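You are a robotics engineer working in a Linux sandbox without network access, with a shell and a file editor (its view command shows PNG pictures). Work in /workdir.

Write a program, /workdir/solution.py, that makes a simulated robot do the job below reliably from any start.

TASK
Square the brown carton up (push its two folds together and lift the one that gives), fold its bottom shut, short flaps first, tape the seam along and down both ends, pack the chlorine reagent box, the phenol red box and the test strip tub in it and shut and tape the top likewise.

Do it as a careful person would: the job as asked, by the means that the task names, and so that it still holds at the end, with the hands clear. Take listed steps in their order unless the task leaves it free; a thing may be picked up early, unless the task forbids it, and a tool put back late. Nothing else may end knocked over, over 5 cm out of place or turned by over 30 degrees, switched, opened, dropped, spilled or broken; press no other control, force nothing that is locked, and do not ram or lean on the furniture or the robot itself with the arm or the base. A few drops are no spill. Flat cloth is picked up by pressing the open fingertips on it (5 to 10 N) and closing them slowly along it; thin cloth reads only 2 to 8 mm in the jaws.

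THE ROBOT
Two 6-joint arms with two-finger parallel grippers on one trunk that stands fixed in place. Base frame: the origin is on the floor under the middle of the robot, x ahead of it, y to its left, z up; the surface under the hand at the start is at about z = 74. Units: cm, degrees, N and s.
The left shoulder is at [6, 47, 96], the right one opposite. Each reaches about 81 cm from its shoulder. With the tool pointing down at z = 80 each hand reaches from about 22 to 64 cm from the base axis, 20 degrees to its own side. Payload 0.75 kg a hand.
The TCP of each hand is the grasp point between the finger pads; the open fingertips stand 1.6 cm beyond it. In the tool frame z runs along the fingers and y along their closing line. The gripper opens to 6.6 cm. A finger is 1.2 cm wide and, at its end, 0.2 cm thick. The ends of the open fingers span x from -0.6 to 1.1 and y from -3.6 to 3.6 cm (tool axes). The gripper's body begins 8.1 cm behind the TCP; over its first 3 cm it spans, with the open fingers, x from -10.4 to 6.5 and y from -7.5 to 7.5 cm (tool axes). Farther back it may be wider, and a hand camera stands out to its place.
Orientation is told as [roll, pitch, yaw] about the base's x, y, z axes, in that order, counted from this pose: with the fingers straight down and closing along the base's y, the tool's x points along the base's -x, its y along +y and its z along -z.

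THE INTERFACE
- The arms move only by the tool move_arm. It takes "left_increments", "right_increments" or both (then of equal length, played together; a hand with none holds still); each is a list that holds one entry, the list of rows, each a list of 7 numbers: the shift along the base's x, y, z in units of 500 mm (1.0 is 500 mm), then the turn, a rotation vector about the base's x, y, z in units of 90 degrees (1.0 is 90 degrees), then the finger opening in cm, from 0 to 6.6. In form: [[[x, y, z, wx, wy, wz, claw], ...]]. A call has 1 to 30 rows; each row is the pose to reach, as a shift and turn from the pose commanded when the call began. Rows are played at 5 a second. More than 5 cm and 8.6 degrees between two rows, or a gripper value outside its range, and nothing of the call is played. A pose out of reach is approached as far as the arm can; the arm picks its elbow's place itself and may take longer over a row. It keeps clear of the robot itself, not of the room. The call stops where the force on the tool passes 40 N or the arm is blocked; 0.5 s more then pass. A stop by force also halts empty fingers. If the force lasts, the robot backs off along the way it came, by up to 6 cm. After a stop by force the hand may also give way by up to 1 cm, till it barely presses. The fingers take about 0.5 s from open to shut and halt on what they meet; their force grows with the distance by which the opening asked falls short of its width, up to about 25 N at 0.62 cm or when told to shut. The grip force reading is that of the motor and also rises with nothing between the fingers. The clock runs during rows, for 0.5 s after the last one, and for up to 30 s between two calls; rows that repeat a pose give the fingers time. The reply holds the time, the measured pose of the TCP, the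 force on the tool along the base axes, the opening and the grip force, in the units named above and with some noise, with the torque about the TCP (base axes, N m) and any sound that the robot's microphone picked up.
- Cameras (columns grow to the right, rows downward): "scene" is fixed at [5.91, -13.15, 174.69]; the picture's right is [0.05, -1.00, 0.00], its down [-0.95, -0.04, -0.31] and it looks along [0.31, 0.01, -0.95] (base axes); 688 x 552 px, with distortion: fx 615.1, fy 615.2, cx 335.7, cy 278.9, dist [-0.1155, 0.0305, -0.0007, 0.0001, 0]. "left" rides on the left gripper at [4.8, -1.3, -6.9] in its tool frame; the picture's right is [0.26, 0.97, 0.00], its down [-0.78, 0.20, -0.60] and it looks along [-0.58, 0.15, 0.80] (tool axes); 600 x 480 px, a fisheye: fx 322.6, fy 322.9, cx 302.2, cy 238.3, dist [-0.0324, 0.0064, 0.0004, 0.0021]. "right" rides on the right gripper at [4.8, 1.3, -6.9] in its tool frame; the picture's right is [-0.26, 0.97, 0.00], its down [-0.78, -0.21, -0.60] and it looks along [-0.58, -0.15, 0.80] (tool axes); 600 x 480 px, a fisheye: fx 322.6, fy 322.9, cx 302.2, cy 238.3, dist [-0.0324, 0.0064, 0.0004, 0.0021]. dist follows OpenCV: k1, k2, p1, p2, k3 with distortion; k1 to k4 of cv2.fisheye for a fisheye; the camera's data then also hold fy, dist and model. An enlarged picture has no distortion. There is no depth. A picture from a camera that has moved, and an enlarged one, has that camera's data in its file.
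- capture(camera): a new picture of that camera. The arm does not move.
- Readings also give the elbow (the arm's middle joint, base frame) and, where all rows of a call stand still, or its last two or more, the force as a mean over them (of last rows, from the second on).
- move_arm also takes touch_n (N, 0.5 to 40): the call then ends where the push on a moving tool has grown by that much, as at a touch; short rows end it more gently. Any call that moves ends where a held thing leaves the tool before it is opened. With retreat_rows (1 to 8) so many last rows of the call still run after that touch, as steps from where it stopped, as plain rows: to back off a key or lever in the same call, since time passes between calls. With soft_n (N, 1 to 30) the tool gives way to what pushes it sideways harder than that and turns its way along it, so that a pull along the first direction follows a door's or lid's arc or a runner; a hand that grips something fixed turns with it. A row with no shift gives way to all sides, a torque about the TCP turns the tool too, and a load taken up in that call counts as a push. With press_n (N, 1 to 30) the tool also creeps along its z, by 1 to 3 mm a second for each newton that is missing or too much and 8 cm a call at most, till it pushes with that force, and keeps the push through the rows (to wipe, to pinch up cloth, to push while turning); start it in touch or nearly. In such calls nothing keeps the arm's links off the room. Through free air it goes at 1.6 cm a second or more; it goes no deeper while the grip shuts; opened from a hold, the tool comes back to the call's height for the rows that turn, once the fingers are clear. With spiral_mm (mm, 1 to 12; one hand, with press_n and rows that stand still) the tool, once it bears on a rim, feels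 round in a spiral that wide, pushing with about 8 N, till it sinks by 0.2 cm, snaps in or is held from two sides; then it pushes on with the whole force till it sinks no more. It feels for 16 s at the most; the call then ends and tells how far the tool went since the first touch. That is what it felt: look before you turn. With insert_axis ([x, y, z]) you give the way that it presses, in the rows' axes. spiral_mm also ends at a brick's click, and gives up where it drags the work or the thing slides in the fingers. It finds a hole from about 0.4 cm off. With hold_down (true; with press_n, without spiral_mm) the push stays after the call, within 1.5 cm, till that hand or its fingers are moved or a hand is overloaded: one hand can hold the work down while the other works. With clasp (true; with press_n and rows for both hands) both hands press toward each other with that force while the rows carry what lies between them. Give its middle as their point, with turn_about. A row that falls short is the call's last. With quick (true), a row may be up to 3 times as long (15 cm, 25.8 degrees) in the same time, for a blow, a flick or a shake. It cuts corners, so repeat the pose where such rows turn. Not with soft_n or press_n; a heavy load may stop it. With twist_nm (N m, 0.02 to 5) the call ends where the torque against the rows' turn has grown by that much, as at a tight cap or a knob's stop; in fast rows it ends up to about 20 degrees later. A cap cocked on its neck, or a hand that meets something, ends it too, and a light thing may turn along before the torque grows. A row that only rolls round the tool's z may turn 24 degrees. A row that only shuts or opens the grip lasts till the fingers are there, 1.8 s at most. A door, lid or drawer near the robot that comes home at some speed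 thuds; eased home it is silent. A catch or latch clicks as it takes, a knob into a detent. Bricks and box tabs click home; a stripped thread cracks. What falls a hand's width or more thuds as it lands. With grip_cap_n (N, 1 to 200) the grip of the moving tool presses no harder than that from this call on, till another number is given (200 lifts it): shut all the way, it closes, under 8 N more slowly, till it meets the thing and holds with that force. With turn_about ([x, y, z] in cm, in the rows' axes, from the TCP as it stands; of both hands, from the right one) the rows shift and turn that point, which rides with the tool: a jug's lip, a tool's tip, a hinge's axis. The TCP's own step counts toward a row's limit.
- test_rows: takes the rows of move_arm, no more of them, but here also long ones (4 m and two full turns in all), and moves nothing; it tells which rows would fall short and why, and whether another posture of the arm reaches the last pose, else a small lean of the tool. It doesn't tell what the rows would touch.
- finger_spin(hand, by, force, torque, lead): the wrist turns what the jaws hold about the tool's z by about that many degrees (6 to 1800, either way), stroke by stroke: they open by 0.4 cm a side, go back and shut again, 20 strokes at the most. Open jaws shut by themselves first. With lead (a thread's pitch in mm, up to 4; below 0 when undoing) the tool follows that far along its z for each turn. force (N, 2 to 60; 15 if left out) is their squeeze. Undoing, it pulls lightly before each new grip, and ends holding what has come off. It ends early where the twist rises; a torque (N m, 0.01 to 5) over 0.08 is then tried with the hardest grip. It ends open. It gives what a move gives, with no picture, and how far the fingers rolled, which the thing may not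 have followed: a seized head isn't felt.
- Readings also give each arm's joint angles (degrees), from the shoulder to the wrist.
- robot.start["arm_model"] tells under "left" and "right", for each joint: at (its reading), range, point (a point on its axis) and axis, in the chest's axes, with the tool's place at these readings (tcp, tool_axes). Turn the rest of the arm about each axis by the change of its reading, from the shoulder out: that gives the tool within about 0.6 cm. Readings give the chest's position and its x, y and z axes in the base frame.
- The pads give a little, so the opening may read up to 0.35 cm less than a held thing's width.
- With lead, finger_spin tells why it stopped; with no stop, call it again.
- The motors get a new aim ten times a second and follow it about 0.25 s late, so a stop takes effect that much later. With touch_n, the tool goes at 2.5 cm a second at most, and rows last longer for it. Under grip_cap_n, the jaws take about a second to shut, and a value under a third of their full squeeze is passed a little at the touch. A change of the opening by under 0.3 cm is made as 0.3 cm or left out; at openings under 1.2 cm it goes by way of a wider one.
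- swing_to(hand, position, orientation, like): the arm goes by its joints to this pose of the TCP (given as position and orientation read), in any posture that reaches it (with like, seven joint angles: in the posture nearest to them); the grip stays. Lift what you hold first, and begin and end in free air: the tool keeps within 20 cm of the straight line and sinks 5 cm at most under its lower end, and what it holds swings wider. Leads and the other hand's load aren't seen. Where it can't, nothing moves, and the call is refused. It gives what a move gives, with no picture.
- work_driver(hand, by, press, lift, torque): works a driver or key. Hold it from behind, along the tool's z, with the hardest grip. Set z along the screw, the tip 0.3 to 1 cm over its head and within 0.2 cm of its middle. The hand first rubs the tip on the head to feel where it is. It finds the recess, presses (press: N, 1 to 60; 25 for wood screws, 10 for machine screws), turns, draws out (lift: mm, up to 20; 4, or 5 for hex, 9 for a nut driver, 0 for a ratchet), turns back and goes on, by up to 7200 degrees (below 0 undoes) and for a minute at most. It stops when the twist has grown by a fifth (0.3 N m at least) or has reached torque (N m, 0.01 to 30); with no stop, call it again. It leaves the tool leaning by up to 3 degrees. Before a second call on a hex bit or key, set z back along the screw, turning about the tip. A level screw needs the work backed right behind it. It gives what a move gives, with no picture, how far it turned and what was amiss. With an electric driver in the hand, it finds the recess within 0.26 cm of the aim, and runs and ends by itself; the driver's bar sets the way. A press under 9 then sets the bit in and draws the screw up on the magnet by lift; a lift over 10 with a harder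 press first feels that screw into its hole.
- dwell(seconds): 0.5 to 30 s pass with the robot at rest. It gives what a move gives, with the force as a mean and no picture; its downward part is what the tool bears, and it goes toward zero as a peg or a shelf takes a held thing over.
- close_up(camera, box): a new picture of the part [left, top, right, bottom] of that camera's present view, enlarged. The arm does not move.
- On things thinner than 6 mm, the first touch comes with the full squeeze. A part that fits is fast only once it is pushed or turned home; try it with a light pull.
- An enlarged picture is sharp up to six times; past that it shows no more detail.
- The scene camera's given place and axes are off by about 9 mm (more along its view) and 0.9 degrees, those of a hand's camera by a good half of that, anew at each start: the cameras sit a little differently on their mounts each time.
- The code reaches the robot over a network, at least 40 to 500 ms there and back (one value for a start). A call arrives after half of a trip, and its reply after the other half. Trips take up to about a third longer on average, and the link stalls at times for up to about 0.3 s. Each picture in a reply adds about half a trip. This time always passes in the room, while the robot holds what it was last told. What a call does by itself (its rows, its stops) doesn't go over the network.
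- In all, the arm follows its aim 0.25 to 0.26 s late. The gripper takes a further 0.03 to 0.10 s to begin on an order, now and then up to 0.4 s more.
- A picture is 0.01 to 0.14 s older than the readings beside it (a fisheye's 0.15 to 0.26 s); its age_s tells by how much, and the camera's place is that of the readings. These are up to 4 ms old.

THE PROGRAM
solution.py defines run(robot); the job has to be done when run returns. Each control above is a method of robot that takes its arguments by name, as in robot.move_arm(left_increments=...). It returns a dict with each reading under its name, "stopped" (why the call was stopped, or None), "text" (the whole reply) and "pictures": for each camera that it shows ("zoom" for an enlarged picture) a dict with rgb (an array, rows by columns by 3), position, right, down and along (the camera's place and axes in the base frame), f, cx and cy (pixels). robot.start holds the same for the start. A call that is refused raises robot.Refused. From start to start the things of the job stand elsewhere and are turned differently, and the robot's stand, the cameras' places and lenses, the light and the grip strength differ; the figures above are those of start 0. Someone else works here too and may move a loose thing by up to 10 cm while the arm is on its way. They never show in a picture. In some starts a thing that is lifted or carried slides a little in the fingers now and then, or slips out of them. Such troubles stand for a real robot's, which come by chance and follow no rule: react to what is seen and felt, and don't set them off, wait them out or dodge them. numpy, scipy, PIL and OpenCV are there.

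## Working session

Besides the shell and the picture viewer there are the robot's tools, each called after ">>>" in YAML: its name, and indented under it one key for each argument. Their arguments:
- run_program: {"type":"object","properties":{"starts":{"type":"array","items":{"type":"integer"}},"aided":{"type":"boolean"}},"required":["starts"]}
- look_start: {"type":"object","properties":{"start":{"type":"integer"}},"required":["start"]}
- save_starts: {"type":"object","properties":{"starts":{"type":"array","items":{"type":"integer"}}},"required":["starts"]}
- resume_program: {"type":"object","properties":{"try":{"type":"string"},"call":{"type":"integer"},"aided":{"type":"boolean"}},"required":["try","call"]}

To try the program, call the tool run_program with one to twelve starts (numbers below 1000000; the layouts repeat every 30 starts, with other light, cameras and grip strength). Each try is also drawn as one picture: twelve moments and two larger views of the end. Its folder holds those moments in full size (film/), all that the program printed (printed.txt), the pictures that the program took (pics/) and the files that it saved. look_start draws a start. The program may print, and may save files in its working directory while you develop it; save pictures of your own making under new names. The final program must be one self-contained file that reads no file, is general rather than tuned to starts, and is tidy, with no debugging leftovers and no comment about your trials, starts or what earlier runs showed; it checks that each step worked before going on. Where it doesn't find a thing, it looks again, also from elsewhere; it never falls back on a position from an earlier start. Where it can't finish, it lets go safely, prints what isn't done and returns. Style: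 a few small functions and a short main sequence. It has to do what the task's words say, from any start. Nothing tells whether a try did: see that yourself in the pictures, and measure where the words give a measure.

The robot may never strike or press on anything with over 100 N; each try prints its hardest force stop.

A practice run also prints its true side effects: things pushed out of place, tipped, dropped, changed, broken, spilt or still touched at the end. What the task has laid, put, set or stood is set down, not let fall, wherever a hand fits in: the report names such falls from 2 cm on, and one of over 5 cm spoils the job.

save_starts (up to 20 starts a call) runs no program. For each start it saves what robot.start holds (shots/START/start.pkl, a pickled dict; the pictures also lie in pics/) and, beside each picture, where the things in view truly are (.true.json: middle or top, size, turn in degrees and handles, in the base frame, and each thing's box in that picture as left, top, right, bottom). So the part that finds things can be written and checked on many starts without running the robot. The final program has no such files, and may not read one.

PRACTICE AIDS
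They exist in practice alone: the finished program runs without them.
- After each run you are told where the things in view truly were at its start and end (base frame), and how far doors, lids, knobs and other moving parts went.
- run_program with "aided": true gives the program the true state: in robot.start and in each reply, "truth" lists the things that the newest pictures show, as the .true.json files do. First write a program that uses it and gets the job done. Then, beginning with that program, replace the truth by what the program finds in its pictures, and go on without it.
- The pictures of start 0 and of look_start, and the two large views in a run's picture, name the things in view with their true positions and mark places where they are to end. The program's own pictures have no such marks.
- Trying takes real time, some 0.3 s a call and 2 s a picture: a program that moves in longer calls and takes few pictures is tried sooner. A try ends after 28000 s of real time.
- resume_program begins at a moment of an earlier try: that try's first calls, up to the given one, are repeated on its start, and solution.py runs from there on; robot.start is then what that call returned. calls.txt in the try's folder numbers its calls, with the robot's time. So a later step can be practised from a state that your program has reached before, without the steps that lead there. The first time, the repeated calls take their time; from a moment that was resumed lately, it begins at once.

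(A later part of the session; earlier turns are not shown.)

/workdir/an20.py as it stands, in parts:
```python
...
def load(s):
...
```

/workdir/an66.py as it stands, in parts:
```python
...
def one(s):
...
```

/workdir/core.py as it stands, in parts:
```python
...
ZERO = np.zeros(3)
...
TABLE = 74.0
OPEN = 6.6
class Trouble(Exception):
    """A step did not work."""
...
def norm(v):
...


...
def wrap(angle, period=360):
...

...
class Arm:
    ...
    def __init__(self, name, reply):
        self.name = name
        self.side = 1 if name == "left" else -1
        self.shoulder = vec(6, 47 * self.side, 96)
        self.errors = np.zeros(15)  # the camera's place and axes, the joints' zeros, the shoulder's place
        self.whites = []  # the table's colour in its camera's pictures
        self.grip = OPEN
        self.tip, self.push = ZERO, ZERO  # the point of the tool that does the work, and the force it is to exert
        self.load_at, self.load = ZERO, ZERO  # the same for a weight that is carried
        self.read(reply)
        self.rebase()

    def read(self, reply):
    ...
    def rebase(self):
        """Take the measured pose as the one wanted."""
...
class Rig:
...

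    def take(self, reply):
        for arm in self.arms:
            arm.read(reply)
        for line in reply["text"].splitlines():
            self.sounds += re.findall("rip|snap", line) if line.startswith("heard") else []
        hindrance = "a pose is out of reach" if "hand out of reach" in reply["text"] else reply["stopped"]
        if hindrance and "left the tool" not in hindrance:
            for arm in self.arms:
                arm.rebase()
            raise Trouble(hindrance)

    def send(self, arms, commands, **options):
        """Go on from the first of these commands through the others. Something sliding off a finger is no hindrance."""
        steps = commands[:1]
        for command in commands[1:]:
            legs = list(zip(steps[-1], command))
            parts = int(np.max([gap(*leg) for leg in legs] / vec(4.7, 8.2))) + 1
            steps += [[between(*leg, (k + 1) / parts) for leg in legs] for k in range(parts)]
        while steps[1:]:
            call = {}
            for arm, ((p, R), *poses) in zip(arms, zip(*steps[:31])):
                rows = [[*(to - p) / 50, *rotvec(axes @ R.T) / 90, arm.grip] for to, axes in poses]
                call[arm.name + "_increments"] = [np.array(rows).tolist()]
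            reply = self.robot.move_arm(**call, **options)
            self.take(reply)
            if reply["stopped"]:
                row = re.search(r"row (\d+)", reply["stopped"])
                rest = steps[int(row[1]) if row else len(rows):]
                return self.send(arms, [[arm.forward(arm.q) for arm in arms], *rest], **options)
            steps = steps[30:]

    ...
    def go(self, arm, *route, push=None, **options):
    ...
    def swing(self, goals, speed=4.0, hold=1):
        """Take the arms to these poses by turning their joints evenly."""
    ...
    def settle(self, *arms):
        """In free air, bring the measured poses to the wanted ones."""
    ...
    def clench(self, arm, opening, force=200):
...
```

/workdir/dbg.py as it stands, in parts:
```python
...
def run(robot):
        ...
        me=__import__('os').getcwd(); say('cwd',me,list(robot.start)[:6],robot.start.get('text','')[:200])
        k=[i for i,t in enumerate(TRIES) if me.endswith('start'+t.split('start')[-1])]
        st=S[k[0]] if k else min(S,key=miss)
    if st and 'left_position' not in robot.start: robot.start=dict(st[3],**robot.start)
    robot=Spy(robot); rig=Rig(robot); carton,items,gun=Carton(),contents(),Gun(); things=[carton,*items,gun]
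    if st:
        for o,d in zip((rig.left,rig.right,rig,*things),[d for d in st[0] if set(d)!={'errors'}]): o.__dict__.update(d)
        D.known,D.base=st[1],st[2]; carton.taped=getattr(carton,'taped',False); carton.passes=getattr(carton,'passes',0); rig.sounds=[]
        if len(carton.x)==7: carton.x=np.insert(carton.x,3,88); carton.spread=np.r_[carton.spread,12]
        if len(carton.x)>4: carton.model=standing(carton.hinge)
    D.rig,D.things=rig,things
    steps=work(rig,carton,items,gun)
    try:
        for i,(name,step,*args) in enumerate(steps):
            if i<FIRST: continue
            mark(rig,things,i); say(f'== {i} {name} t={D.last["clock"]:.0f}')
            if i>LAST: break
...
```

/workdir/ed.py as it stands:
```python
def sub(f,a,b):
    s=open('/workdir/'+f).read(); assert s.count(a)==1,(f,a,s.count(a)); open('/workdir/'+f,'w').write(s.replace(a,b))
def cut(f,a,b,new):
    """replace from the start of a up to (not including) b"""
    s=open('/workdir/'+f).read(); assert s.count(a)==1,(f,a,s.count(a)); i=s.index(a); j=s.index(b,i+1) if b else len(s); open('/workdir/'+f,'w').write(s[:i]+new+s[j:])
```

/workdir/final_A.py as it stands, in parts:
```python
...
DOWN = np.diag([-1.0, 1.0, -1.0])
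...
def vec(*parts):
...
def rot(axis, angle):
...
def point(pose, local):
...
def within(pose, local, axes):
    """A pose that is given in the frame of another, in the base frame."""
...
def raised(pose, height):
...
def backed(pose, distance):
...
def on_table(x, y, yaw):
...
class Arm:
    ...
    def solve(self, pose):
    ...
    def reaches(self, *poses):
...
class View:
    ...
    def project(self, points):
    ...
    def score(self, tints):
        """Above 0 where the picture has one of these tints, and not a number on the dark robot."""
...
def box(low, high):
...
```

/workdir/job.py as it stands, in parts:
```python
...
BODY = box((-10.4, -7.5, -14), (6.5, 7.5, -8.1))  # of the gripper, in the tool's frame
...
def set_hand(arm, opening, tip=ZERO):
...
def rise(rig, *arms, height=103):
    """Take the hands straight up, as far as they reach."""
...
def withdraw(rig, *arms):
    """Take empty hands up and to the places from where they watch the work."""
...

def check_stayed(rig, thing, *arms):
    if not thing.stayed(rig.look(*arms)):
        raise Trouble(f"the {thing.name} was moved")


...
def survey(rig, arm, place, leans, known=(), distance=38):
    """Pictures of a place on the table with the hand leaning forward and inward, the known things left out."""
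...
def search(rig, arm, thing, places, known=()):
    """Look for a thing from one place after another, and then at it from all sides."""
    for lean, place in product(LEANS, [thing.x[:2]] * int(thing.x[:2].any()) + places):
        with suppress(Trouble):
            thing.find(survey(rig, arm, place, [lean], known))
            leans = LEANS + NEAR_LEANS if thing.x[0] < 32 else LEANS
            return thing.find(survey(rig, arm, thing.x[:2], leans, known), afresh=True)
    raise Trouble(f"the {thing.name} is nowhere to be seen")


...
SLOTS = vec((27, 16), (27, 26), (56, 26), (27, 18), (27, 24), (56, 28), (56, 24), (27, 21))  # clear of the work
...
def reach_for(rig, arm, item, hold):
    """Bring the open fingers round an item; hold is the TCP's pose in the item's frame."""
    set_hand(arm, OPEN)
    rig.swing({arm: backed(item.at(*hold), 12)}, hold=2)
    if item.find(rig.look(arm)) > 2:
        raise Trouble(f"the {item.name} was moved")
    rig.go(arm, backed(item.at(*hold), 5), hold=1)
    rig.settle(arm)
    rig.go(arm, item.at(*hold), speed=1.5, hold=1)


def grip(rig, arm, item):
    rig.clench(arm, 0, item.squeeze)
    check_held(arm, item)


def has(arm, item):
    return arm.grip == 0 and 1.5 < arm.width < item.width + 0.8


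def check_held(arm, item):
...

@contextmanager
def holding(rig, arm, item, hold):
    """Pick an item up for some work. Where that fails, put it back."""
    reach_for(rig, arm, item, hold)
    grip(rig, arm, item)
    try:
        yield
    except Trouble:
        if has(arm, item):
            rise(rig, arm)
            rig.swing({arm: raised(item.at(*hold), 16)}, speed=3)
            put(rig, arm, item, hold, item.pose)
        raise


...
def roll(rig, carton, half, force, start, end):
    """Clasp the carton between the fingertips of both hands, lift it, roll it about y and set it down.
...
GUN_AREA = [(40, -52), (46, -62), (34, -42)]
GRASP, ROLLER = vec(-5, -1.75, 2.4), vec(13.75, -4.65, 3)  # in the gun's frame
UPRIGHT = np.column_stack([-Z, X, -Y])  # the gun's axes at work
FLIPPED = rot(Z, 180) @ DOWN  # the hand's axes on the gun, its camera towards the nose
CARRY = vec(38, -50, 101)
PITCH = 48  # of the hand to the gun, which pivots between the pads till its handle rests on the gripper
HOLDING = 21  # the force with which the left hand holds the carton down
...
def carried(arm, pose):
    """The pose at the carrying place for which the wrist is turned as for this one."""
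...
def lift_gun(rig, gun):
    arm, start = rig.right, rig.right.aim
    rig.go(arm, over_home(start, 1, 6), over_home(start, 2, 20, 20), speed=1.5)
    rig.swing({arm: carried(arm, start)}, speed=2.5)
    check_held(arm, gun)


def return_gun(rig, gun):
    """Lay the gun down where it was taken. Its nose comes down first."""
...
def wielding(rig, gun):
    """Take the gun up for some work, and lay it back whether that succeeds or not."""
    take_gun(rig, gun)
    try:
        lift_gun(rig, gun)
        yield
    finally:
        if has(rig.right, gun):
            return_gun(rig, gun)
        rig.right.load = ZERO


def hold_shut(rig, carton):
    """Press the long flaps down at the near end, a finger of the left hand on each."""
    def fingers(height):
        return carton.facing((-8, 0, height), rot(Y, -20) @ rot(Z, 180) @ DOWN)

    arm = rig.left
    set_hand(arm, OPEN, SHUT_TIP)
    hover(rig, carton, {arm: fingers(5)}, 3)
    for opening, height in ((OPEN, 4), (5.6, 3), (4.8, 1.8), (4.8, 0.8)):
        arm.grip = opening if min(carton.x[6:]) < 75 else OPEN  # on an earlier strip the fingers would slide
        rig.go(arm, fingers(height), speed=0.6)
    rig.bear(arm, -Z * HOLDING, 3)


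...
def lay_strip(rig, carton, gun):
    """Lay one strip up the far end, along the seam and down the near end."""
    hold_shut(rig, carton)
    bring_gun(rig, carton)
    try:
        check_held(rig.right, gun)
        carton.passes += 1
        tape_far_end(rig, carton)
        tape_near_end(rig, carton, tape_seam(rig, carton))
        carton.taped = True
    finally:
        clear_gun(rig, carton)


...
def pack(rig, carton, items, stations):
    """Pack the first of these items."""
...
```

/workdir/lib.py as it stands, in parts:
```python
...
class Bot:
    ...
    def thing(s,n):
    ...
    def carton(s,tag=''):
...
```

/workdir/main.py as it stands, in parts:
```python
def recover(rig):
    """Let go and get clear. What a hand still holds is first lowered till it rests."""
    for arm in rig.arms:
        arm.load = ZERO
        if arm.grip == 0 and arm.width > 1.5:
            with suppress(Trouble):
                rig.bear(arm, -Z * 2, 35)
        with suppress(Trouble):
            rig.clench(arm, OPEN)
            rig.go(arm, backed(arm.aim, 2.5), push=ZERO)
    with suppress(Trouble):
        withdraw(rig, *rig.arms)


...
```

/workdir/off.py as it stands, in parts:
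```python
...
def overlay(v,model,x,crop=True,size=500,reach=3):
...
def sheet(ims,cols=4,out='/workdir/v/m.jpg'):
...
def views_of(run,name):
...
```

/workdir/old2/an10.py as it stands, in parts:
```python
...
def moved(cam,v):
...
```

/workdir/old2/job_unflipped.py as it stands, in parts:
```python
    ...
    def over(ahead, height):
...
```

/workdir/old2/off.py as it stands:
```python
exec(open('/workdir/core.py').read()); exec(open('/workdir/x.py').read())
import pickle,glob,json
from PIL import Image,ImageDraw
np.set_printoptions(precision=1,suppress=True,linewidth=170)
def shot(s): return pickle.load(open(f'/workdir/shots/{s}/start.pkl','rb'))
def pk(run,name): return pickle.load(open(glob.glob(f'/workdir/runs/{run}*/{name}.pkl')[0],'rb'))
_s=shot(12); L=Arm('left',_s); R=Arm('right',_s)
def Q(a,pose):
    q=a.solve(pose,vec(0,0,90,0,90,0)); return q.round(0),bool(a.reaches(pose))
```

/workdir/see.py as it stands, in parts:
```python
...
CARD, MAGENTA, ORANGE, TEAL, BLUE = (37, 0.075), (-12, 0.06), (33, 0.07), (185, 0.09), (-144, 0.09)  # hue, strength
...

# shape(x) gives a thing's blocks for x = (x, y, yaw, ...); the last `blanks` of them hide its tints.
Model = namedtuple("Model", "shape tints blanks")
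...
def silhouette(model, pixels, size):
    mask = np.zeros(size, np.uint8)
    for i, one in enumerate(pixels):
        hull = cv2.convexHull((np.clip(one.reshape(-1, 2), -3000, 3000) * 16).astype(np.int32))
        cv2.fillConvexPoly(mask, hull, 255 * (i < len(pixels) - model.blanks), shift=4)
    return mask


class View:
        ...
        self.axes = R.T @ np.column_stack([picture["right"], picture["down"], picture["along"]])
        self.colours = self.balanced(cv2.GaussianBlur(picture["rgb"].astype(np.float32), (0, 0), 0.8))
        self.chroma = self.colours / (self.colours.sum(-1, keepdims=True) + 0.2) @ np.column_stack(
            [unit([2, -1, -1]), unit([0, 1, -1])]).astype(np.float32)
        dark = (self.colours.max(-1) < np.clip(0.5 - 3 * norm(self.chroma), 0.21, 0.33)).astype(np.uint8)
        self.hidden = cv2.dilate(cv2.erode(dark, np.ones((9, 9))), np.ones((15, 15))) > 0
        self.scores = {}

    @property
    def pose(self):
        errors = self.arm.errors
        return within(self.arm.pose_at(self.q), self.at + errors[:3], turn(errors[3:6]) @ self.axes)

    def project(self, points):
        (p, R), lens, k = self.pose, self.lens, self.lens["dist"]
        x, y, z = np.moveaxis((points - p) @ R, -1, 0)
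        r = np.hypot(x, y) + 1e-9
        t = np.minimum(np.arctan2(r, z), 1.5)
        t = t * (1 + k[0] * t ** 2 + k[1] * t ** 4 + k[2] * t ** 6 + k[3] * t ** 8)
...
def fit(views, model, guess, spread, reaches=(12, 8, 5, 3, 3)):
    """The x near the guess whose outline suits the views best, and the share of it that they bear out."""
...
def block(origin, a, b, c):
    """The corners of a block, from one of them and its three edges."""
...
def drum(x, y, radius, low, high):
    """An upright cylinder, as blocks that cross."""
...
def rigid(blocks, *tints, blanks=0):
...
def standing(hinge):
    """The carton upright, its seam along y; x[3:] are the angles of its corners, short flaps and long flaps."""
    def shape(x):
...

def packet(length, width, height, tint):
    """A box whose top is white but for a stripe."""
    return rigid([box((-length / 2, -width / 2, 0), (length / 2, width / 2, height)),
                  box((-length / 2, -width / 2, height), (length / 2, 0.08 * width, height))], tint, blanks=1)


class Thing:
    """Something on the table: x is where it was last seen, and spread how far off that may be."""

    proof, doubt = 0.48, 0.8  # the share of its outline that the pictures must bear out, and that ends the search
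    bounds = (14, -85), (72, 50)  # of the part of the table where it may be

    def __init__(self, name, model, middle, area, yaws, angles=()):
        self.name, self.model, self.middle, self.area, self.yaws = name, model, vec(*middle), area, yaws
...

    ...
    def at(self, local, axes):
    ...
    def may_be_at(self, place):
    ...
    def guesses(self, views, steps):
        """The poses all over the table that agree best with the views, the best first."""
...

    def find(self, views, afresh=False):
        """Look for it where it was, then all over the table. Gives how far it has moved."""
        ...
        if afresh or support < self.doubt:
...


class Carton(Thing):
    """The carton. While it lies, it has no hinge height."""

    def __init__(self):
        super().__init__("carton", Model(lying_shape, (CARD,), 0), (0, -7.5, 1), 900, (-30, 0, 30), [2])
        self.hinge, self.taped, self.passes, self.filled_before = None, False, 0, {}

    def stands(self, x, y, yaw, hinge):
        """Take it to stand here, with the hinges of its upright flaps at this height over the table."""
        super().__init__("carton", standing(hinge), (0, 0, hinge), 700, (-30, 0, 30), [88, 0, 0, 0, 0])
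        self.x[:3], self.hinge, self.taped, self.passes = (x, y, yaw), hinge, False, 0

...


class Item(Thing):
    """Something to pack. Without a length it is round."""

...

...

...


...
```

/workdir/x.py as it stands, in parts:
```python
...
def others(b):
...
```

View /workdir/v/m.jpg

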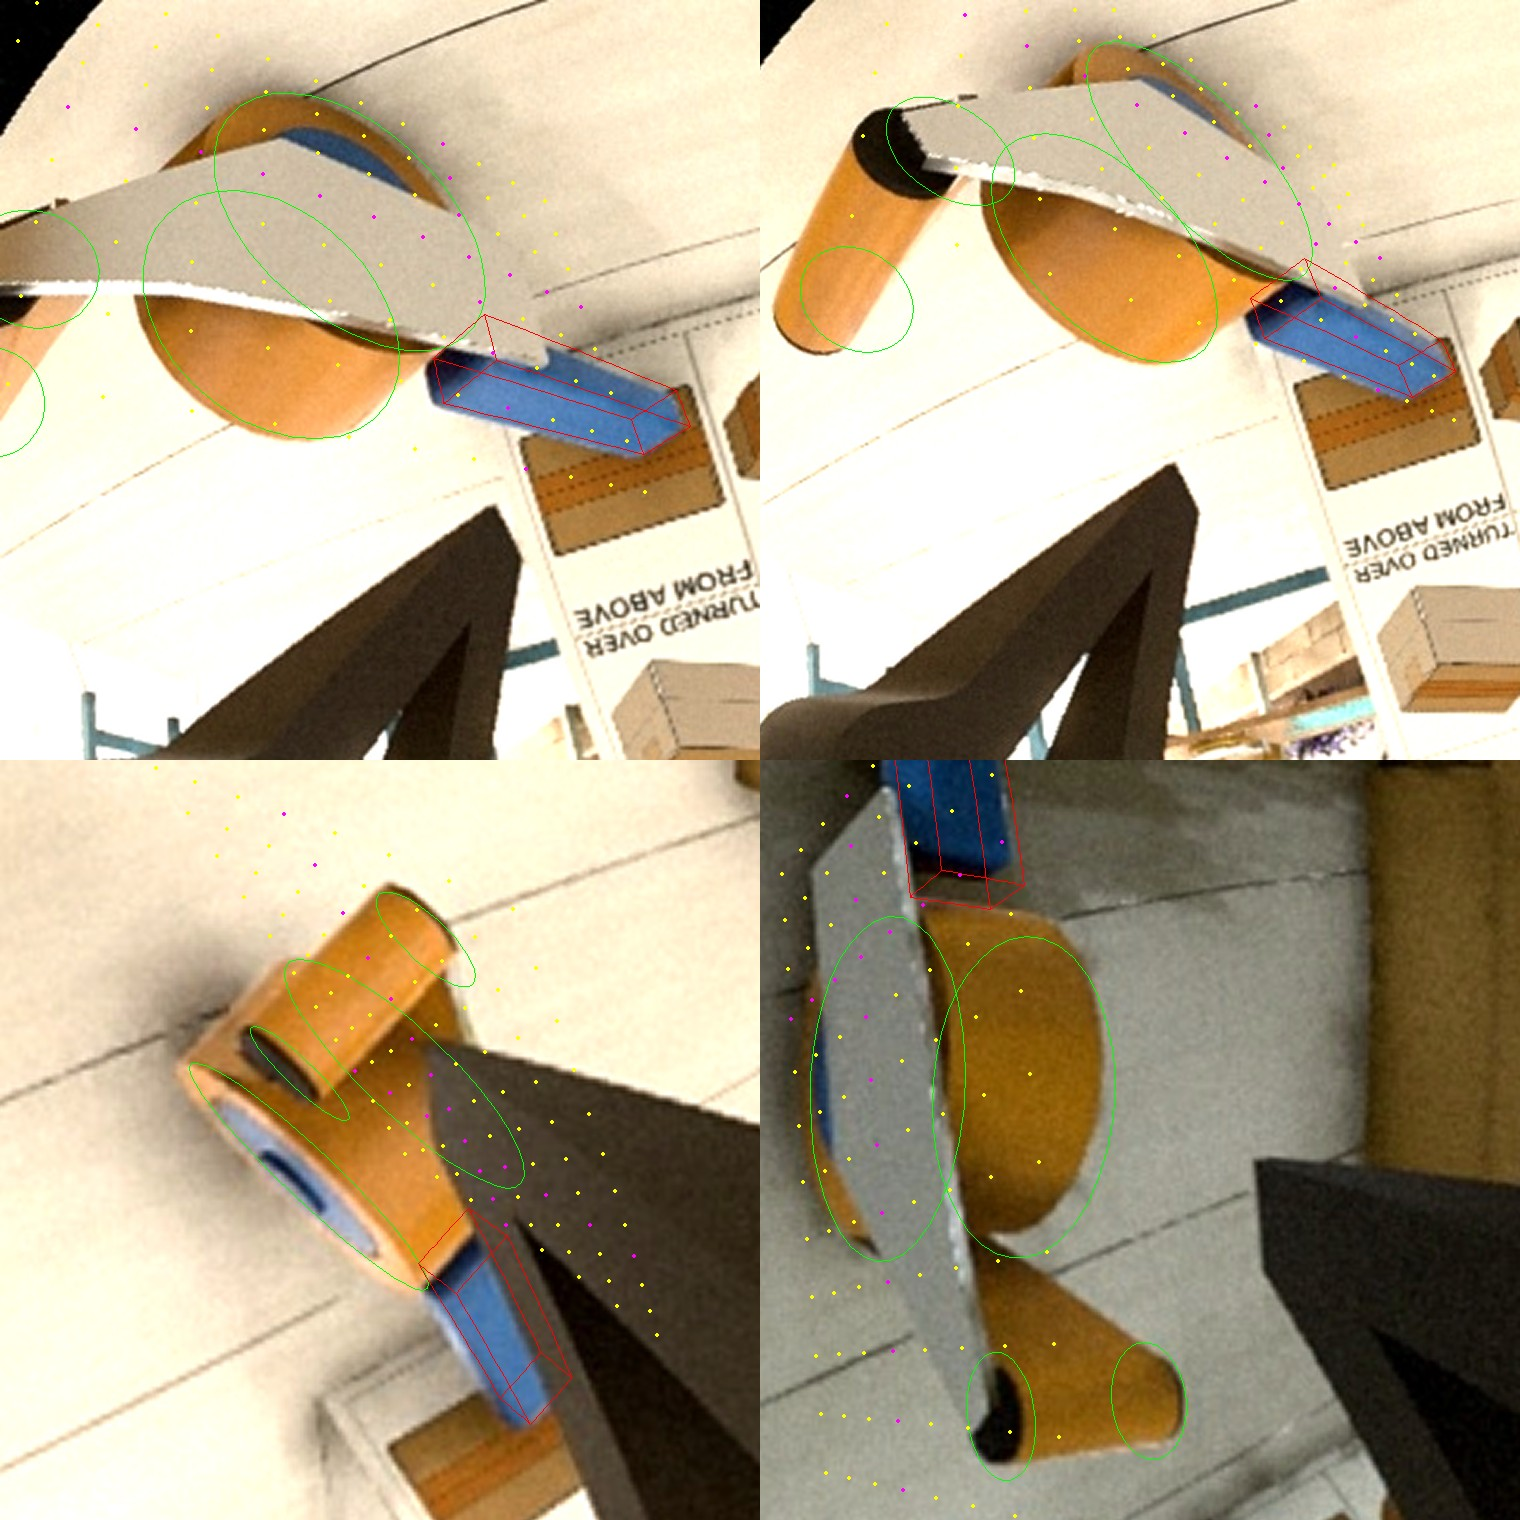

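```bash
cd /workdir && cat > an78.py <<'EOF'
from off import *
import off
from scipy.optimize import least_squares
for r,n,pitch,pts,o in (('137_start133',867,8.7,[(1140,79),(1298,178),(1365,298),(925,158),(905,112),(1105,195)],(760,0)),('137_start133',845,8.7,[(280,139),(457,214),(548,362),(190,284)],(0,0)),('133_start58',433,21,[(885,788),(812,875),(830,1140),(985,1405),(930,1090)],(760,760))):
    d=pickle.load(open(f'runs/{r}/f{n:04d}.pkl','rb')); off.pk=lambda a,b:d; V,_=off.views_of(r,''); t=d['known']['blue tape gun']; v=V[0]
    R=rot(Z,t['yaw'])@rot(Y,-pitch)@rot(X,-90); pose=(vec(*t['centre'])-R@vec(0,0,2.9),R)
    px=v.project(point(pose,box((-16,-7,0),(16,7,6)))); lo=np.clip(px.min(0),0,None); hi=np.minimum(px.max(0),(600,480)); k=760/(hi-lo).max()
    for p in pts:
        q=(vec(*p)-o)/k+lo-.5
        print(n,p,least_squares(lambda u:v.project(point(pose,vec(*u,0)))-q,[0,0]).x.round(1))
EOF
python3 an78.py
```

```text
867 (1140, 79) [7.5 1.8]
867 (1298, 178) [-1.  2.]
867 (1365, 298) [-2.3 -3.6]
867 (925, 158) [14.7 -6. ]
867 (905, 112) [15.2 -4.9]
867 (1105, 195) [10.1 -5. ]
845 (280, 139) [7.4 1.9]
845 (457, 214) [0.1 2. ]
845 (548, 362) [-2.7 -3.6]
845 (190, 284) [10.  -4.7]
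433 (885, 788) [-4.8 -2.6]
433 (812, 875) [-4.5  3.2]
433 (830, 1140) [5.1 3.4]
433 (985, 1405) [13.4 -4.9]
433 (930, 1090) [ 5.2 -3.4]
```

```bash
cd /workdir && python3 - <<'EOF'
from ed import *
# ---- see.py
sub('see.py','''# shape(x) gives a thing's blocks for x = (x, y, yaw, ...); the last `blanks` of them hide its tints.''',
'''# shape(x) gives a thing's blocks for x = (x, y, yaw, ...); the last `blanks` of them hide its tints from above.''')
sub('see.py','''        hull = cv2.convexHull((np.clip(one.reshape(-1, 2), -3000, 3000) * 16).astype(np.int32))
        cv2.fillConvexPoly(mask, hull, 255 * (i < len(pixels) - model.blanks), shift=4)
''','''        tinted, from_above = i < len(pixels) - model.blanks, np.linalg.det(one[[1, 4], -1] - one[[1, 4], 0]) > 0
        if tinted or from_above:
            hull = cv2.convexHull((np.clip(one.reshape(-1, 2), -3000, 3000) * 16).astype(np.int32))
            cv2.fillConvexPoly(mask, hull, 255 * tinted, shift=4)
''')
cut('see.py','def packet(','class Thing','''def packet(length, width, height):
    """A box about its middle, and the white part of its top."""
    corner = vec(length, width, height) / 2
    return [box(-corner, corner), box(corner * (-1, -1, 1), corner * (1, 0.16, 1))]


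HUB, ROLLER, ROLL_RADIUS = vec(3.97, 0.9, 2.9), vec(13.75, -4.65, 3), 5.45  # of the tape gun, in its frame
HANDLE = box((-14.7, -2.75, 1.45), (-1.95, -0.75, 4.25))
GUN_PARTS = [HANDLE, *drum(*HUB[:2], ROLL_RADIUS, 0.55, 5.35), *drum(*ROLLER[:2], 1.3, 0.55, 5.35),
             block(vec(7.9, 4.5, 0.55), vec(6.8, -8.3, 0), X * 0.1, Z * 4.8)]


def on_roll(x):
    """The pose of the gun where it stands on the rim of its roll, its nose raised by the angle x[3]."""
    axes = rot(Z, x[2]) @ rot(Y, -x[3]) @ rot(X, -90)
    return vec(*x[:2], TABLE + ROLL_RADIUS) - axes @ HUB, axes


''')
cut('see.py','    def __init__(self, name, model, middle','    @property\n    def pose(self):\n        return on_table','''    def __init__(self, name, *angles):
        self.name, self.x, self.spread = name, vec(0, 0, 0, *angles), vec(1.5, 1.5, 8, *[12] * len(angles))

    def appears(self, model, middle, area, yaws):
        """Give its model, the middle and the area of its tinted patch, and the turns from which to seek it."""
        self.model, self.middle, self.area, self.yaws = model, vec(*middle), area, yaws

''')
cut('see.py','    def find(self, views, afresh','class Carton','''    def seek(self, views):
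        """The best fit all over the table."""
        fits = [fit(views, self.model, guess, self.spread) for guess in self.guesses(views, self.spread)]
        return max(fits, key=lambda result: result[1])

    def find(self, views, afresh=False):
        """Look for it where it was, then all over the table. Gives how far it has moved."""
        x, support = fit(views, self.model, self.x, self.spread)
        if afresh or support < self.doubt:
            rival, better = self.seek(views)
            if better > support + (0 if afresh else 0.1):
                x, support = rival, better
        if support < self.proof or not self.may_be_at(x[:2]):
            raise Trouble(f"the {self.name} is not to be seen")
        moved, self.x = norm(x[:2] - self.x[:2]), x
        return moved


''')
sub('see.py','''        super().__init__("carton", Model(lying_shape, (CARD,), 0), (0, -7.5, 1), 900, (-30, 0, 30), [2])
''','''        super().__init__("carton", 2)
        self.appears(Model(lying_shape, (CARD,), 0), (0, -7.5, 1), 900, (-30, 0, 30))
''')
sub('see.py','''        super().__init__("carton", standing(hinge), (0, 0, hinge), 700, (-30, 0, 30), [88, 0, 0, 0, 0])
''','''        super().__init__("carton", 88, 0, 0, 0, 0)
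        self.appears(standing(hinge), (0, 0, hinge), 700, (-30, 0, 30))
''')
cut('see.py','class Item(Thing)',None,'''class Loose(Thing):
    """Something that is carried. Once it has fallen, it may lie rolled about its length by any of its rolls."""

    fallen = False

    def make_out(self, views, afresh=False):
        """Find it, whichever way up it lies."""
        def support(roll):
            self.lie(roll)
            return self.seek(views)[1]

        if self.fallen:
            self.lie(max(self.rolls, key=support))
        self.find(views, afresh)


class Item(Loose):
    """Something to pack. Without a length it is round."""

    proof, doubt, bounds, squeeze = 0.42, 0.6, ((18, -32), (64, 50)), 10

    def __init__(self, name, tint, width, height, length=None):
        super().__init__(name)
        self.tint, self.section, self.length, self.boxy = tint, (width, height), length or width, bool(length)
        self.blocks = packet(length, width, height) if length else drum(0, 0, width / 2, -height / 2, height / 2)
        self.rolls = (0, 90, 180, 270) if length else (0, 90)
        self.lie(0)

    def lie(self, roll):
        self.width, self.height = self.section[::-1] if roll % 180 else self.section
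        self.round, self.nape = not (self.boxy or roll), min(self.height, 4)  # it is held at its nape for packing
        model = rigid(point((Z * self.height / 2, rot(X, roll)), self.blocks), self.tint, blanks=int(self.boxy))
        if self.boxy and not roll:
            self.appears(model, (0, 0.5, self.height - 0.5), 0.6 * self.length * self.width, range(0, 360, 30))
        else:
            self.appears(model, (0, 0, self.height / 2), 28, [0] if self.round else range(0, 360, 30))

    def stowed(self):
        return min(norm(self.x[:2] - slot) for slot in SLOTS) < 2 and (self.round or abs(wrap(self.x[2], 180)) < 15)


def contents():
    return [Item("chlorine reagent box", MAGENTA, 4.8, 3.4, 9.5), Item("phenol red box", ORANGE, 4.4, 3.0, 7.5),
            Item("test strip tub", TEAL, 4.85, 4.5)]


class Gun(Loose):
    """The tape gun, its nose towards x. It lies on its plate; after a fall it may stand on its roll."""

    bounds, squeeze, rolls = ((14, -85), (72, 15)), 200, (0, -90)
    home = None  # the pose that it has to be brought back to

    def __init__(self):
        super().__init__("tape gun", 20)
        self.lie(0)

    def lie(self, roll):
        self.standing, self.width = bool(roll), 3 if roll else 2.2
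        if self.standing:
            model = Model(lambda x: point(on_roll(x), GUN_PARTS), (BLUE, ORANGE), 0)
            self.appears(model, (0, 0, ROLL_RADIUS), 100, range(0, 360, 30))
        else:
            model = rigid([HANDLE, *drum(*HUB[:2], 3.5, 5.35, 5.45)], BLUE)
            self.appears(model, (*HUB[:2], 5.4), 40, range(0, 360, 10) if self.fallen else range(-60, 61, 10))

    @property
    def pose(self):
        return on_roll(self.x) if self.standing else super().pose
''')
# ---- core.py
sub('core.py','''        self.grip = OPEN
''','''        self.grip, self.held = OPEN, None
''')
cut('core.py','    def take(self, reply):','    def send(','''    def take(self, reply):
        for line in reply["text"].splitlines():
            self.sounds += re.findall("rip|snap", line) if line.startswith("heard") else []
        stop = reply["stopped"] or ""
        hindrance = "" if "left the tool" in stop else stop
        if "hand out of reach" in reply["text"]:
            hindrance = "a pose is out of reach"
        for arm in self.arms:
            arm.read(reply)
            if arm.held and (arm.width < 1.5 or f"({arm.name} hand): the held thing left" in stop):
                hindrance, arm.held.fallen = f"the {arm.held.name} has slipped from the hand", True
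                arm.held, arm.load = None, ZERO
        if hindrance:
            for arm in self.arms:
                arm.rebase()
            raise Trouble(hindrance)

''')
sub('core.py','''Go on from the first of these commands through the others. Something sliding off a finger is no hindrance.''','''Go on from the first of these commands through the others. Card that slides off a finger is no hindrance.''')
sub('core.py','''        arm.grip = opening
        self.go(arm, hold=5, grip_cap_n=force)''','''        arm.grip, arm.held = opening, None if opening else arm.held
        self.go(arm, hold=5, grip_cap_n=force)''')
# ---- job.py
sub('job.py','''            thing.find(survey(rig, arm, place, [lean], known))''','''            thing.make_out(survey(rig, arm, place, [lean], known))''')
sub('job.py','''            return thing.find(survey(rig, arm, thing.x[:2], leans, known), afresh=True)''','''            return thing.make_out(survey(rig, arm, thing.x[:2], leans, known), afresh=True)''')
cut('job.py','def grip(rig','@contextmanager\ndef holding','''def grip(rig, arm, item):
    rig.clench(arm, 0, item.squeeze)
    if not 1.5 < arm.width < item.width + 0.8:
        raise Trouble(f"the {item.name} is not in the hand")
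    arm.held = item


''')
sub('job.py','''        if has(arm, item):
            rise(rig, arm)''','''        if arm.held:
            rise(rig, arm)''')
sub('job.py','''    rig.settle(arm)
    check_held(arm, item)
''','''    rig.settle(arm)
''')
sub('job.py','''    check_held(arm, item)
    check_stayed''','''    check_stayed''')
sub('job.py','''    rig.swing({arm: carried(arm, start)}, speed=2.5)
    check_held(arm, gun)
''','''    rig.swing({arm: carried(arm, start)}, speed=2.5)
''')
s=open('job.py').read(); s=s.replace('    check_held(arm, gun)\n','').replace('        check_held(rig.right, gun)\n',''); open('job.py','w').write(s)
sub('job.py','''        if has(rig.right, gun):
            return_gun(rig, gun)
        rig.right.load = ZERO
''','''        if rig.right.held:
            return_gun(rig, gun)
''')
sub('job.py','''GRASP, ROLLER = vec(-5, -1.75, 2.4), vec(13.75, -4.65, 3)  # in the gun's frame''','''GRASP = vec(-5, -1.75, 2.4)  # in the gun's frame''')
sub('main.py','''        if arm.grip == 0 and arm.width > 1.5:''','''        if arm.held:''')
EOF
grep -n 'check_held\|has(' *.py | grep -v '^an\|^old\|solution\|final_A'; grep -n 'def take_gun' -A18 job.py; grep -n 'def lift_gun' -B1 -A48 job.py
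```

```text
547:def take_gun(rig, gun):
548-    """Take the gun by the front of its handle, at a height that is felt from the table."""
549-    arm = rig.right
550-    search(rig, arm, gun, GUN_AREA)
551-    set_hand(arm, OPEN)
552-    holds = [(GRASP - X * 1.5, rot(Z, twist) @ FLIPPED) for twist in (0, 4, -4, 8, -8, 12, -12)]
553-    holds = [hold for hold in holds if arm.reaches(gun.at(*hold))]
554-    if not holds:
555-        raise Trouble("the tape gun is out of reach")
556-    reach_for(rig, arm, gun, max(holds, key=lambda hold: abs(arm.solve(gun.at(*hold))[5]) < 168))
557-    rig.bear(arm, -Z * 3, 3)
558-    rig.shift(arm, Z * 0.9, gun.pose[1][:, 0] * 2.5, push=ZERO, speed=1.5, hold=1)
559-    rig.settle(arm)
560-    grip(rig, arm, gun)
561-    gun.home = gun.home or arm.pose
562-    arm.load, arm.load_at = Z * 4.4, vec(5, -2.5, 4)
563-
564-
565-def over_home(home, ahead, height, lean=0):
569-
570:def lift_gun(rig, gun):
571-    arm, start = rig.right, rig.right.aim
572-    rig.go(arm, over_home(start, 1, 6), over_home(start, 2, 20, 20), speed=1.5)
573-    rig.swing({arm: carried(arm, start)}, speed=2.5)
574-
575-
576-def return_gun(rig, gun):
577-    """Lay the gun down where it was taken. Its nose comes down first."""
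578-    arm = rig.right
579-    rise(rig, *rig.arms, height=98)
580-    arm.tip = ZERO
581-    rig.swing({arm: (CARRY, DOWN)}, speed=2.5)
582-    rig.swing({arm: carried(arm, gun.home)}, speed=2.5)
583-    rig.swing({arm: over_home(gun.home, 2, 18, 20)}, speed=2.5, hold=3)
584-    rig.go(arm, over_home(gun.home, 2.8, 10, 20), over_home(gun.home, 0.8, 5, 10), speed=0.8)
585-    arm.load = ZERO
586-    rig.go(arm, over_home(gun.home, -0.7, 1.5), over_home(gun.home, -0.7, 0), speed=0.8, hold=2)
587-    rig.clench(arm, OPEN)
588-    gun.home = None
589-    rig.go(arm, backed(arm.aim, 12), hold=2)
590-
591-
592-@contextmanager
593-def wielding(rig, gun):
594-    """Take the gun up for some work, and lay it back whether that succeeds or not."""
595-    take_gun(rig, gun)
596-    try:
597-        lift_gun(rig, gun)
598-        yield
599-    finally:
600-        if rig.right.held:
601-            return_gun(rig, gun)
602-
603-
604-def hold_shut(rig, carton):
605-    """Press the long flaps down at the near end, a finger of the left hand on each."""
606-    def fingers(height):
607-        return carton.facing((-8, 0, height), rot(Y, -20) @ rot(Z, 180) @ DOWN)
608-
609-    arm = rig.left
610-    set_hand(arm, OPEN, SHUT_TIP)
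611-    hover(rig, carton, {arm: fingers(5)}, 3)
612-    for opening, height in ((OPEN, 4), (5.6, 3), (4.8, 1.8), (4.8, 0.8)):
613-        arm.grip = opening if min(carton.x[6:]) < 75 else OPEN  # on an earlier strip the fingers would slide
614-        rig.go(arm, fingers(height), speed=0.6)
615-    rig.bear(arm, -Z * HOLDING, 3)
616-
617-
618-def bring_gun(rig, carton):
```

```bash
cd /workdir && python3 - <<'EOF'
from ed import *
cut('see.py','def on_roll(x):','class Thing','''def on_roll(x, tipped=0):
    """The gun's pose where it stands on its roll with its nose raised by the angle x[3], tipped towards its plate."""
    rim, axes = within(on_table(*x[:3]), -Y * 2.4, rot(X, tipped)), rot(Y, -x[3]) @ rot(X, -90)
    return within(rim, vec(0, 2.4, ROLL_RADIUS) - axes @ HUB, axes)


''')
sub('job.py','''def take_gun(rig, gun):
    """Take the gun by the front of its handle, at a height that is felt from the table."""
    arm = rig.right
    search(rig, arm, gun, GUN_AREA)
    set_hand(arm, OPEN)
''','''def ways_to_right(arm, gun):
    """The grips on the standing gun's handle, and the hand's poses that turn it in the clearing and tip it over."""
    yaw, pitch = gun.x[2:]
    turns = [wrap(goal - yaw) + more for goal in (30, 0, 60) for more in (0, -360, 360)]
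    for lean, by, flip in product((0, -15, 15, -30), sorted(turns, key=abs)[:6], (0, 180)):
        hold = vec(-7, -1.75, 2.85), rot(X, 90) @ rot(Y, pitch + lean) @ rot(Z, flip) @ DOWN
        way = [raised(within(on_roll((*CLEARING, yaw + part, pitch)), *hold), 2) for part in np.linspace(0, by, 19)]
        way += [within(on_roll((*CLEARING, yaw + by, pitch), tipped), *hold) for tipped in (0, 25, 50)]
        if arm.reaches(backed(gun.at(*hold), 12), gun.at(*hold), *way, backed(way[-1], 12)):
            yield hold, way


def right_gun(rig, gun):
    """Lead the gun that stands on its roll into the open, and lay it on its plate."""
    arm = rig.right
    for hold, way in islice(ways_to_right(arm, gun), 1):
        reach_for(rig, arm, gun, hold)
        grip(rig, arm, gun)
        rig.go(arm, *way, speed=1, hold=1)
        rig.clench(arm, OPEN)
        rig.go(arm, backed(arm.aim, 12), speed=1)
        gun.x[:2] = CLEARING - (0, 7)
    withdraw(rig, arm)


def take_gun(rig, gun):
    """Take the gun by the front of its handle, at a height that is felt from the table."""
    arm = rig.right
    search(rig, arm, gun, GUN_AREA)
    if gun.standing:
        right_gun(rig, gun)
        search(rig, arm, gun, GUN_AREA)
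    set_hand(arm, OPEN)
''')
sub('job.py','''    if not holds:
        raise Trouble("the tape gun is out of reach")''','''    if gun.standing or not holds:
        raise Trouble("the tape gun cannot be taken as it lies")''')
sub('job.py','''CARRY = vec(38, -50, 101)
''','''CARRY, CLEARING = vec(38, -50, 101), vec(44, -54)  # where there is room to turn it in the air and on the table
''')
sub('dbg.py',"        if len(carton.x)==7:","        if len(gun.x)==3: gun.x=np.r_[gun.x,20]; gun.spread=np.r_[gun.spread,12]\n        if len(carton.x)==7:")
EOF
cat > an79.py <<'EOF'
from off import *
import off
exec(open('/workdir/job.py').read())
g=Gun(); g.fallen=True; g.lie(-90)
for p in ((50.55,-45.58,-154,8.7),(33.26,-41.24,-21,21)):
    g.x=vec(*p)
    for hold,way in islice(ways_to_right(R,g),2):
        print(p,R.solve(g.at(*hold)).round(),fits(R,g.at(*hold)),R.solve(way[0]).round(),R.solve(way[-3]).round(),R.solve(way[-1]).round(),way[-1][0],point(way[-1],BODY)[:,2].min())
for x in (30,38,46,54,62):
    for y in (-30,-45,-60,-70):
        o=''
        for yaw in range(-180,180,20):
            g.x=vec(x,y,yaw,21); w=next(ways_to_right(R,g),None)
            if w:
                q=np.array([R.solve(p) for p in [g.at(*w[0]),*w[1]]]); j=np.abs(np.diff(q[:,5])).max()
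            o+='.' if not w else ('J' if j>100 else 'o' if fits(R,g.at(*w[0])) else 'x')
        print(x,y,o)
for r,ns in (('137_start133',(841,843,845,867)),('133_start58',(427,429,433,435))):
    for n in ns:
        d=pickle.load(open(f'runs/{r}/f{n:04d}.pkl','rb')); off.pk=lambda a,b:d; V,_=off.views_of(r,'')
        for roll in (0,-90):
            g=Gun(); g.fallen=True; g.x[:3]=42,-55,10; g.lie(roll); t=time.time(); x,s=g.seek(V); print(r,n,len(V),roll,x.round(1),round(s,2),round(time.time()-t,1))
EOF
python3 an79.py
```

```text
(50.55, -45.58, -154, 8.7) [  7.  50.  60.   0.  70. 161.] True [ -2.  35.  85.   0.  60. 152.] [-15.   8. 136.   0.  35. -15.] [-46.  34. 111.  33.  78. -66.] [ 32.76 -59.8   79.92] 79.38183349480967
(50.55, -45.58, -154, 8.7) [  7.  50.  60.   0.  70. -19.] True [ -2.  35.  85.   0.  60. -28.] [-15.   8. 136.   0.  35. 165.] [-46.  34. 111.  33.  78. 114.] [ 32.76 -59.8   79.92] 79.38183349480967
(33.26, -41.24, -21, 21) [ 30.   3. 154.   0.  23.  51.] False [ -6.   9. 136.   0.  35.  15.] [-15.  13. 137.   0.  30. -15.] [-44.  35. 114.  35.  74. -68.] [ 32.81 -57.95  78.37] 77.82790352569421
(33.26, -41.24, -21, 21) [ 30.   3. 154.   0.  23.  51.] False [ -6.   9. 136.   0.  35.  15.] [-24.  17. 130.   0.  34. -54.] [-38.  48.  86.  17.  94. -74.] [ 36.28 -63.01  78.37] 77.82790352569421
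30 -30 oJoooooooxxxxxoooo
30 -45 oooooooxxxxxxooooo
30 -60 oooooxxxxxxooooooo
30 -70 ooooooxoxooooooooo
38 -30 oooooooooooooooooo
38 -45 ooooooooxoxxoooooo
38 -60 oooooooooooooooooo
38 -70 oooooooooooooooooo
46 -30 oooooooooooooooooo
46 -45 oooooooooooooooooo
46 -60 oooooooooooooooooo
46 -70 oooooooooooooooooo
54 -30 J.oooooooooooooooo
54 -45 .ooooooooooooooooo
54 -60 ooooooooooooooooo.
54 -70 ooooooooooooooooo.
62 -30 ......ooooooooo...
62 -45 ...ooooooooooooo..
62 -60 ...ooooooooooo....
62 -70 .....ooooooo......
137_start133 841 1 0 [ 58.3 -46.8 187.1  20. ] 0.35 3.9
137_start133 841 1 -90 [ 50.7 -45.8 205.7   9.4] 0.63 2.0
137_start133 843 1 0 [ 61.4 -34.8 240.8  20. ] 0.45 3.3
137_start133 843 1 -90 [ 54.  -41.7 204.4 -16.3] 0.62 2.4
137_start133 845 1 0 [ 65.6 -41.1 191.9  20. ] 0.26 4.1
137_start133 845 1 -90 [ 69.6 -40.8 271.9   4.7] 0.24 7.1
137_start133 867 1 0 [ 65.6 -40.9 191.3  20. ] 0.25 3.6
137_start133 867 1 -90 [ 64.6 -40.9  24.2  -2.8] 0.26 4.6
133_start58 427 1 0 [ 28.5 -41.5  18.   20. ] 0.0 0.1
133_start58 427 1 -90 [ 33.2 -40.5 333.8  21.2] 0.75 1.7
133_start58 429 1 0 [ 45.  -56.5  26.   20. ] 0.0 0.1
133_start58 429 1 -90 [ 20.8 -36.9 202.8  27. ] 0.44 2.8
133_start58 433 1 0 [ 22.6 -33.  267.   20. ] 0.37 1.4
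133_start58 433 1 -90 [ 33.3 -40.4   1.3  -1.9] 0.27 3.4
133_start58 435 1 0 [ 28.5 -41.5  34.   20. ] 0.0 0.2
133_start58 435 1 -90 [ 68.4 -17.1  65.7  -2.8] 0.31 2.1
```

```bash
cd /workdir && cat > an80.py <<'EOF'
from off import *
import off
PL=[block(vec(-4,-3.4,0),Y*5.8,X*10.5,ZERO),block(vec(6.5,-3.6,0),Y*6,vec(7.5,-6,0)*0+vec(3.5,-3,0),ZERO)]
PL2=[block(vec(-4,-3.4,0),Y*5.8,X*10.5,ZERO),block(vec(6.5,2.4,0),vec(7.5,-7,0),vec(-6,-0.5,0),ZERO)]
ims=[]
for r,ns,tx in (('137_start133',(841,843,845,867),(50.55,-45.58,-154,8.7)),('133_start58',(427,429,433,435),(33.26,-41.24,-21,21))):
    for n in ns:
        d=pickle.load(open(f'runs/{r}/f{n:04d}.pkl','rb')); off.pk=lambda a,b:d; V,_=off.views_of(r,''); o=''
        for pl in ([],PL2):
            g=Gun(); g.fallen=True; g.x[:3]=42,-55,10; g.lie(-90); g.model=Model(lambda x: point(on_roll(x),GUN_PARTS+pl),(BLUE,ORANGE),len(pl))
            x,s=fit(V,g.model,vec(*tx),g.spread); x2,s2=g.seek(V); o+=f' | {x.round(1)} {s:.2f} seek {x2.round(1)} {s2:.2f}'
        print(n,o)
        v=V[0]; im=np.clip(v.lens['rgb']*1.2,0,255).astype(np.uint8); m=(v.score(g.model.tints)>0).astype(np.uint8); im[cv2.dilate(m,np.ones((2,2)))>m]=(0,255,255); v.lens=dict(v.lens,rgb=im); ims.append(overlay(v,g.model,x,size=400))
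sheet(ims,4)
EOF
python3 an80.py
```

```text
841  | [  50.7  -45.8 -154.1    8.6] 0.65 seek [ 50.7 -45.8 205.7   9.4] 0.63 | [  50.7  -45.8 -154.2    9.5] 0.61 seek [ 50.7 -45.8 205.4   9.2] 0.60
843  | [  50.5  -45.3 -155.1   10.1] 0.65 seek [ 54.  -41.7 204.4 -16.3] 0.62 | [  50.5  -45.5 -154.7    9.7] 0.66 seek [ 49.8 -43.2 191.8  78.2] 0.52
845  | [  50.6  -45.9 -154.7    9.6] 0.60 seek [ 69.6 -40.8 271.9   4.7] 0.24 | [  50.2  -46.1 -154.9    8.6] 0.57 seek [ 69.8 -41.8 157.7   3.8] 0.35
867  | [  50.1  -46.  -154.9    8.3] 0.66 seek [ 64.6 -40.9  24.2  -2.8] 0.26 | [  50.1  -46.1 -154.5    8.3] 0.53 seek [ 74.7 -27.9  50.6  12.9] 0.36
427  | [ 32.8 -41.  -21.   20.6] 0.62 seek [ 33.2 -40.5 333.8  21.2] 0.75 | [ 32.8 -40.9 -21.   20.6] 0.50 seek [ 31.  -39.7 223.   46.2] 0.19
429  | [ 32.3 -41.7 -21.7  17.7] 0.50 seek [ 20.8 -36.9 202.8  27. ] 0.44 | [ 32.6 -41.6 -18.3  18.7] 0.50 seek [ 32.6 -41.6 344.7  19. ] 0.58
433  | [ 32.7 -41.5 -18.4  17. ] 0.52 seek [ 33.3 -40.4   1.3  -1.9] 0.27 | [ 32.7 -41.5 -18.7  18.1] 0.46 seek [ 32.7 -41.5 -15.6  18.9] 0.51
435  | [ 32.5 -40.8 -20.3  14.1] 0.52 seek [ 68.4 -17.1  65.7  -2.8] 0.31 | [ 32.7 -40.2 -18.3  13.4] 0.52 seek [ 68.9 -17.3  64.8  -3.6] 0.34
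```

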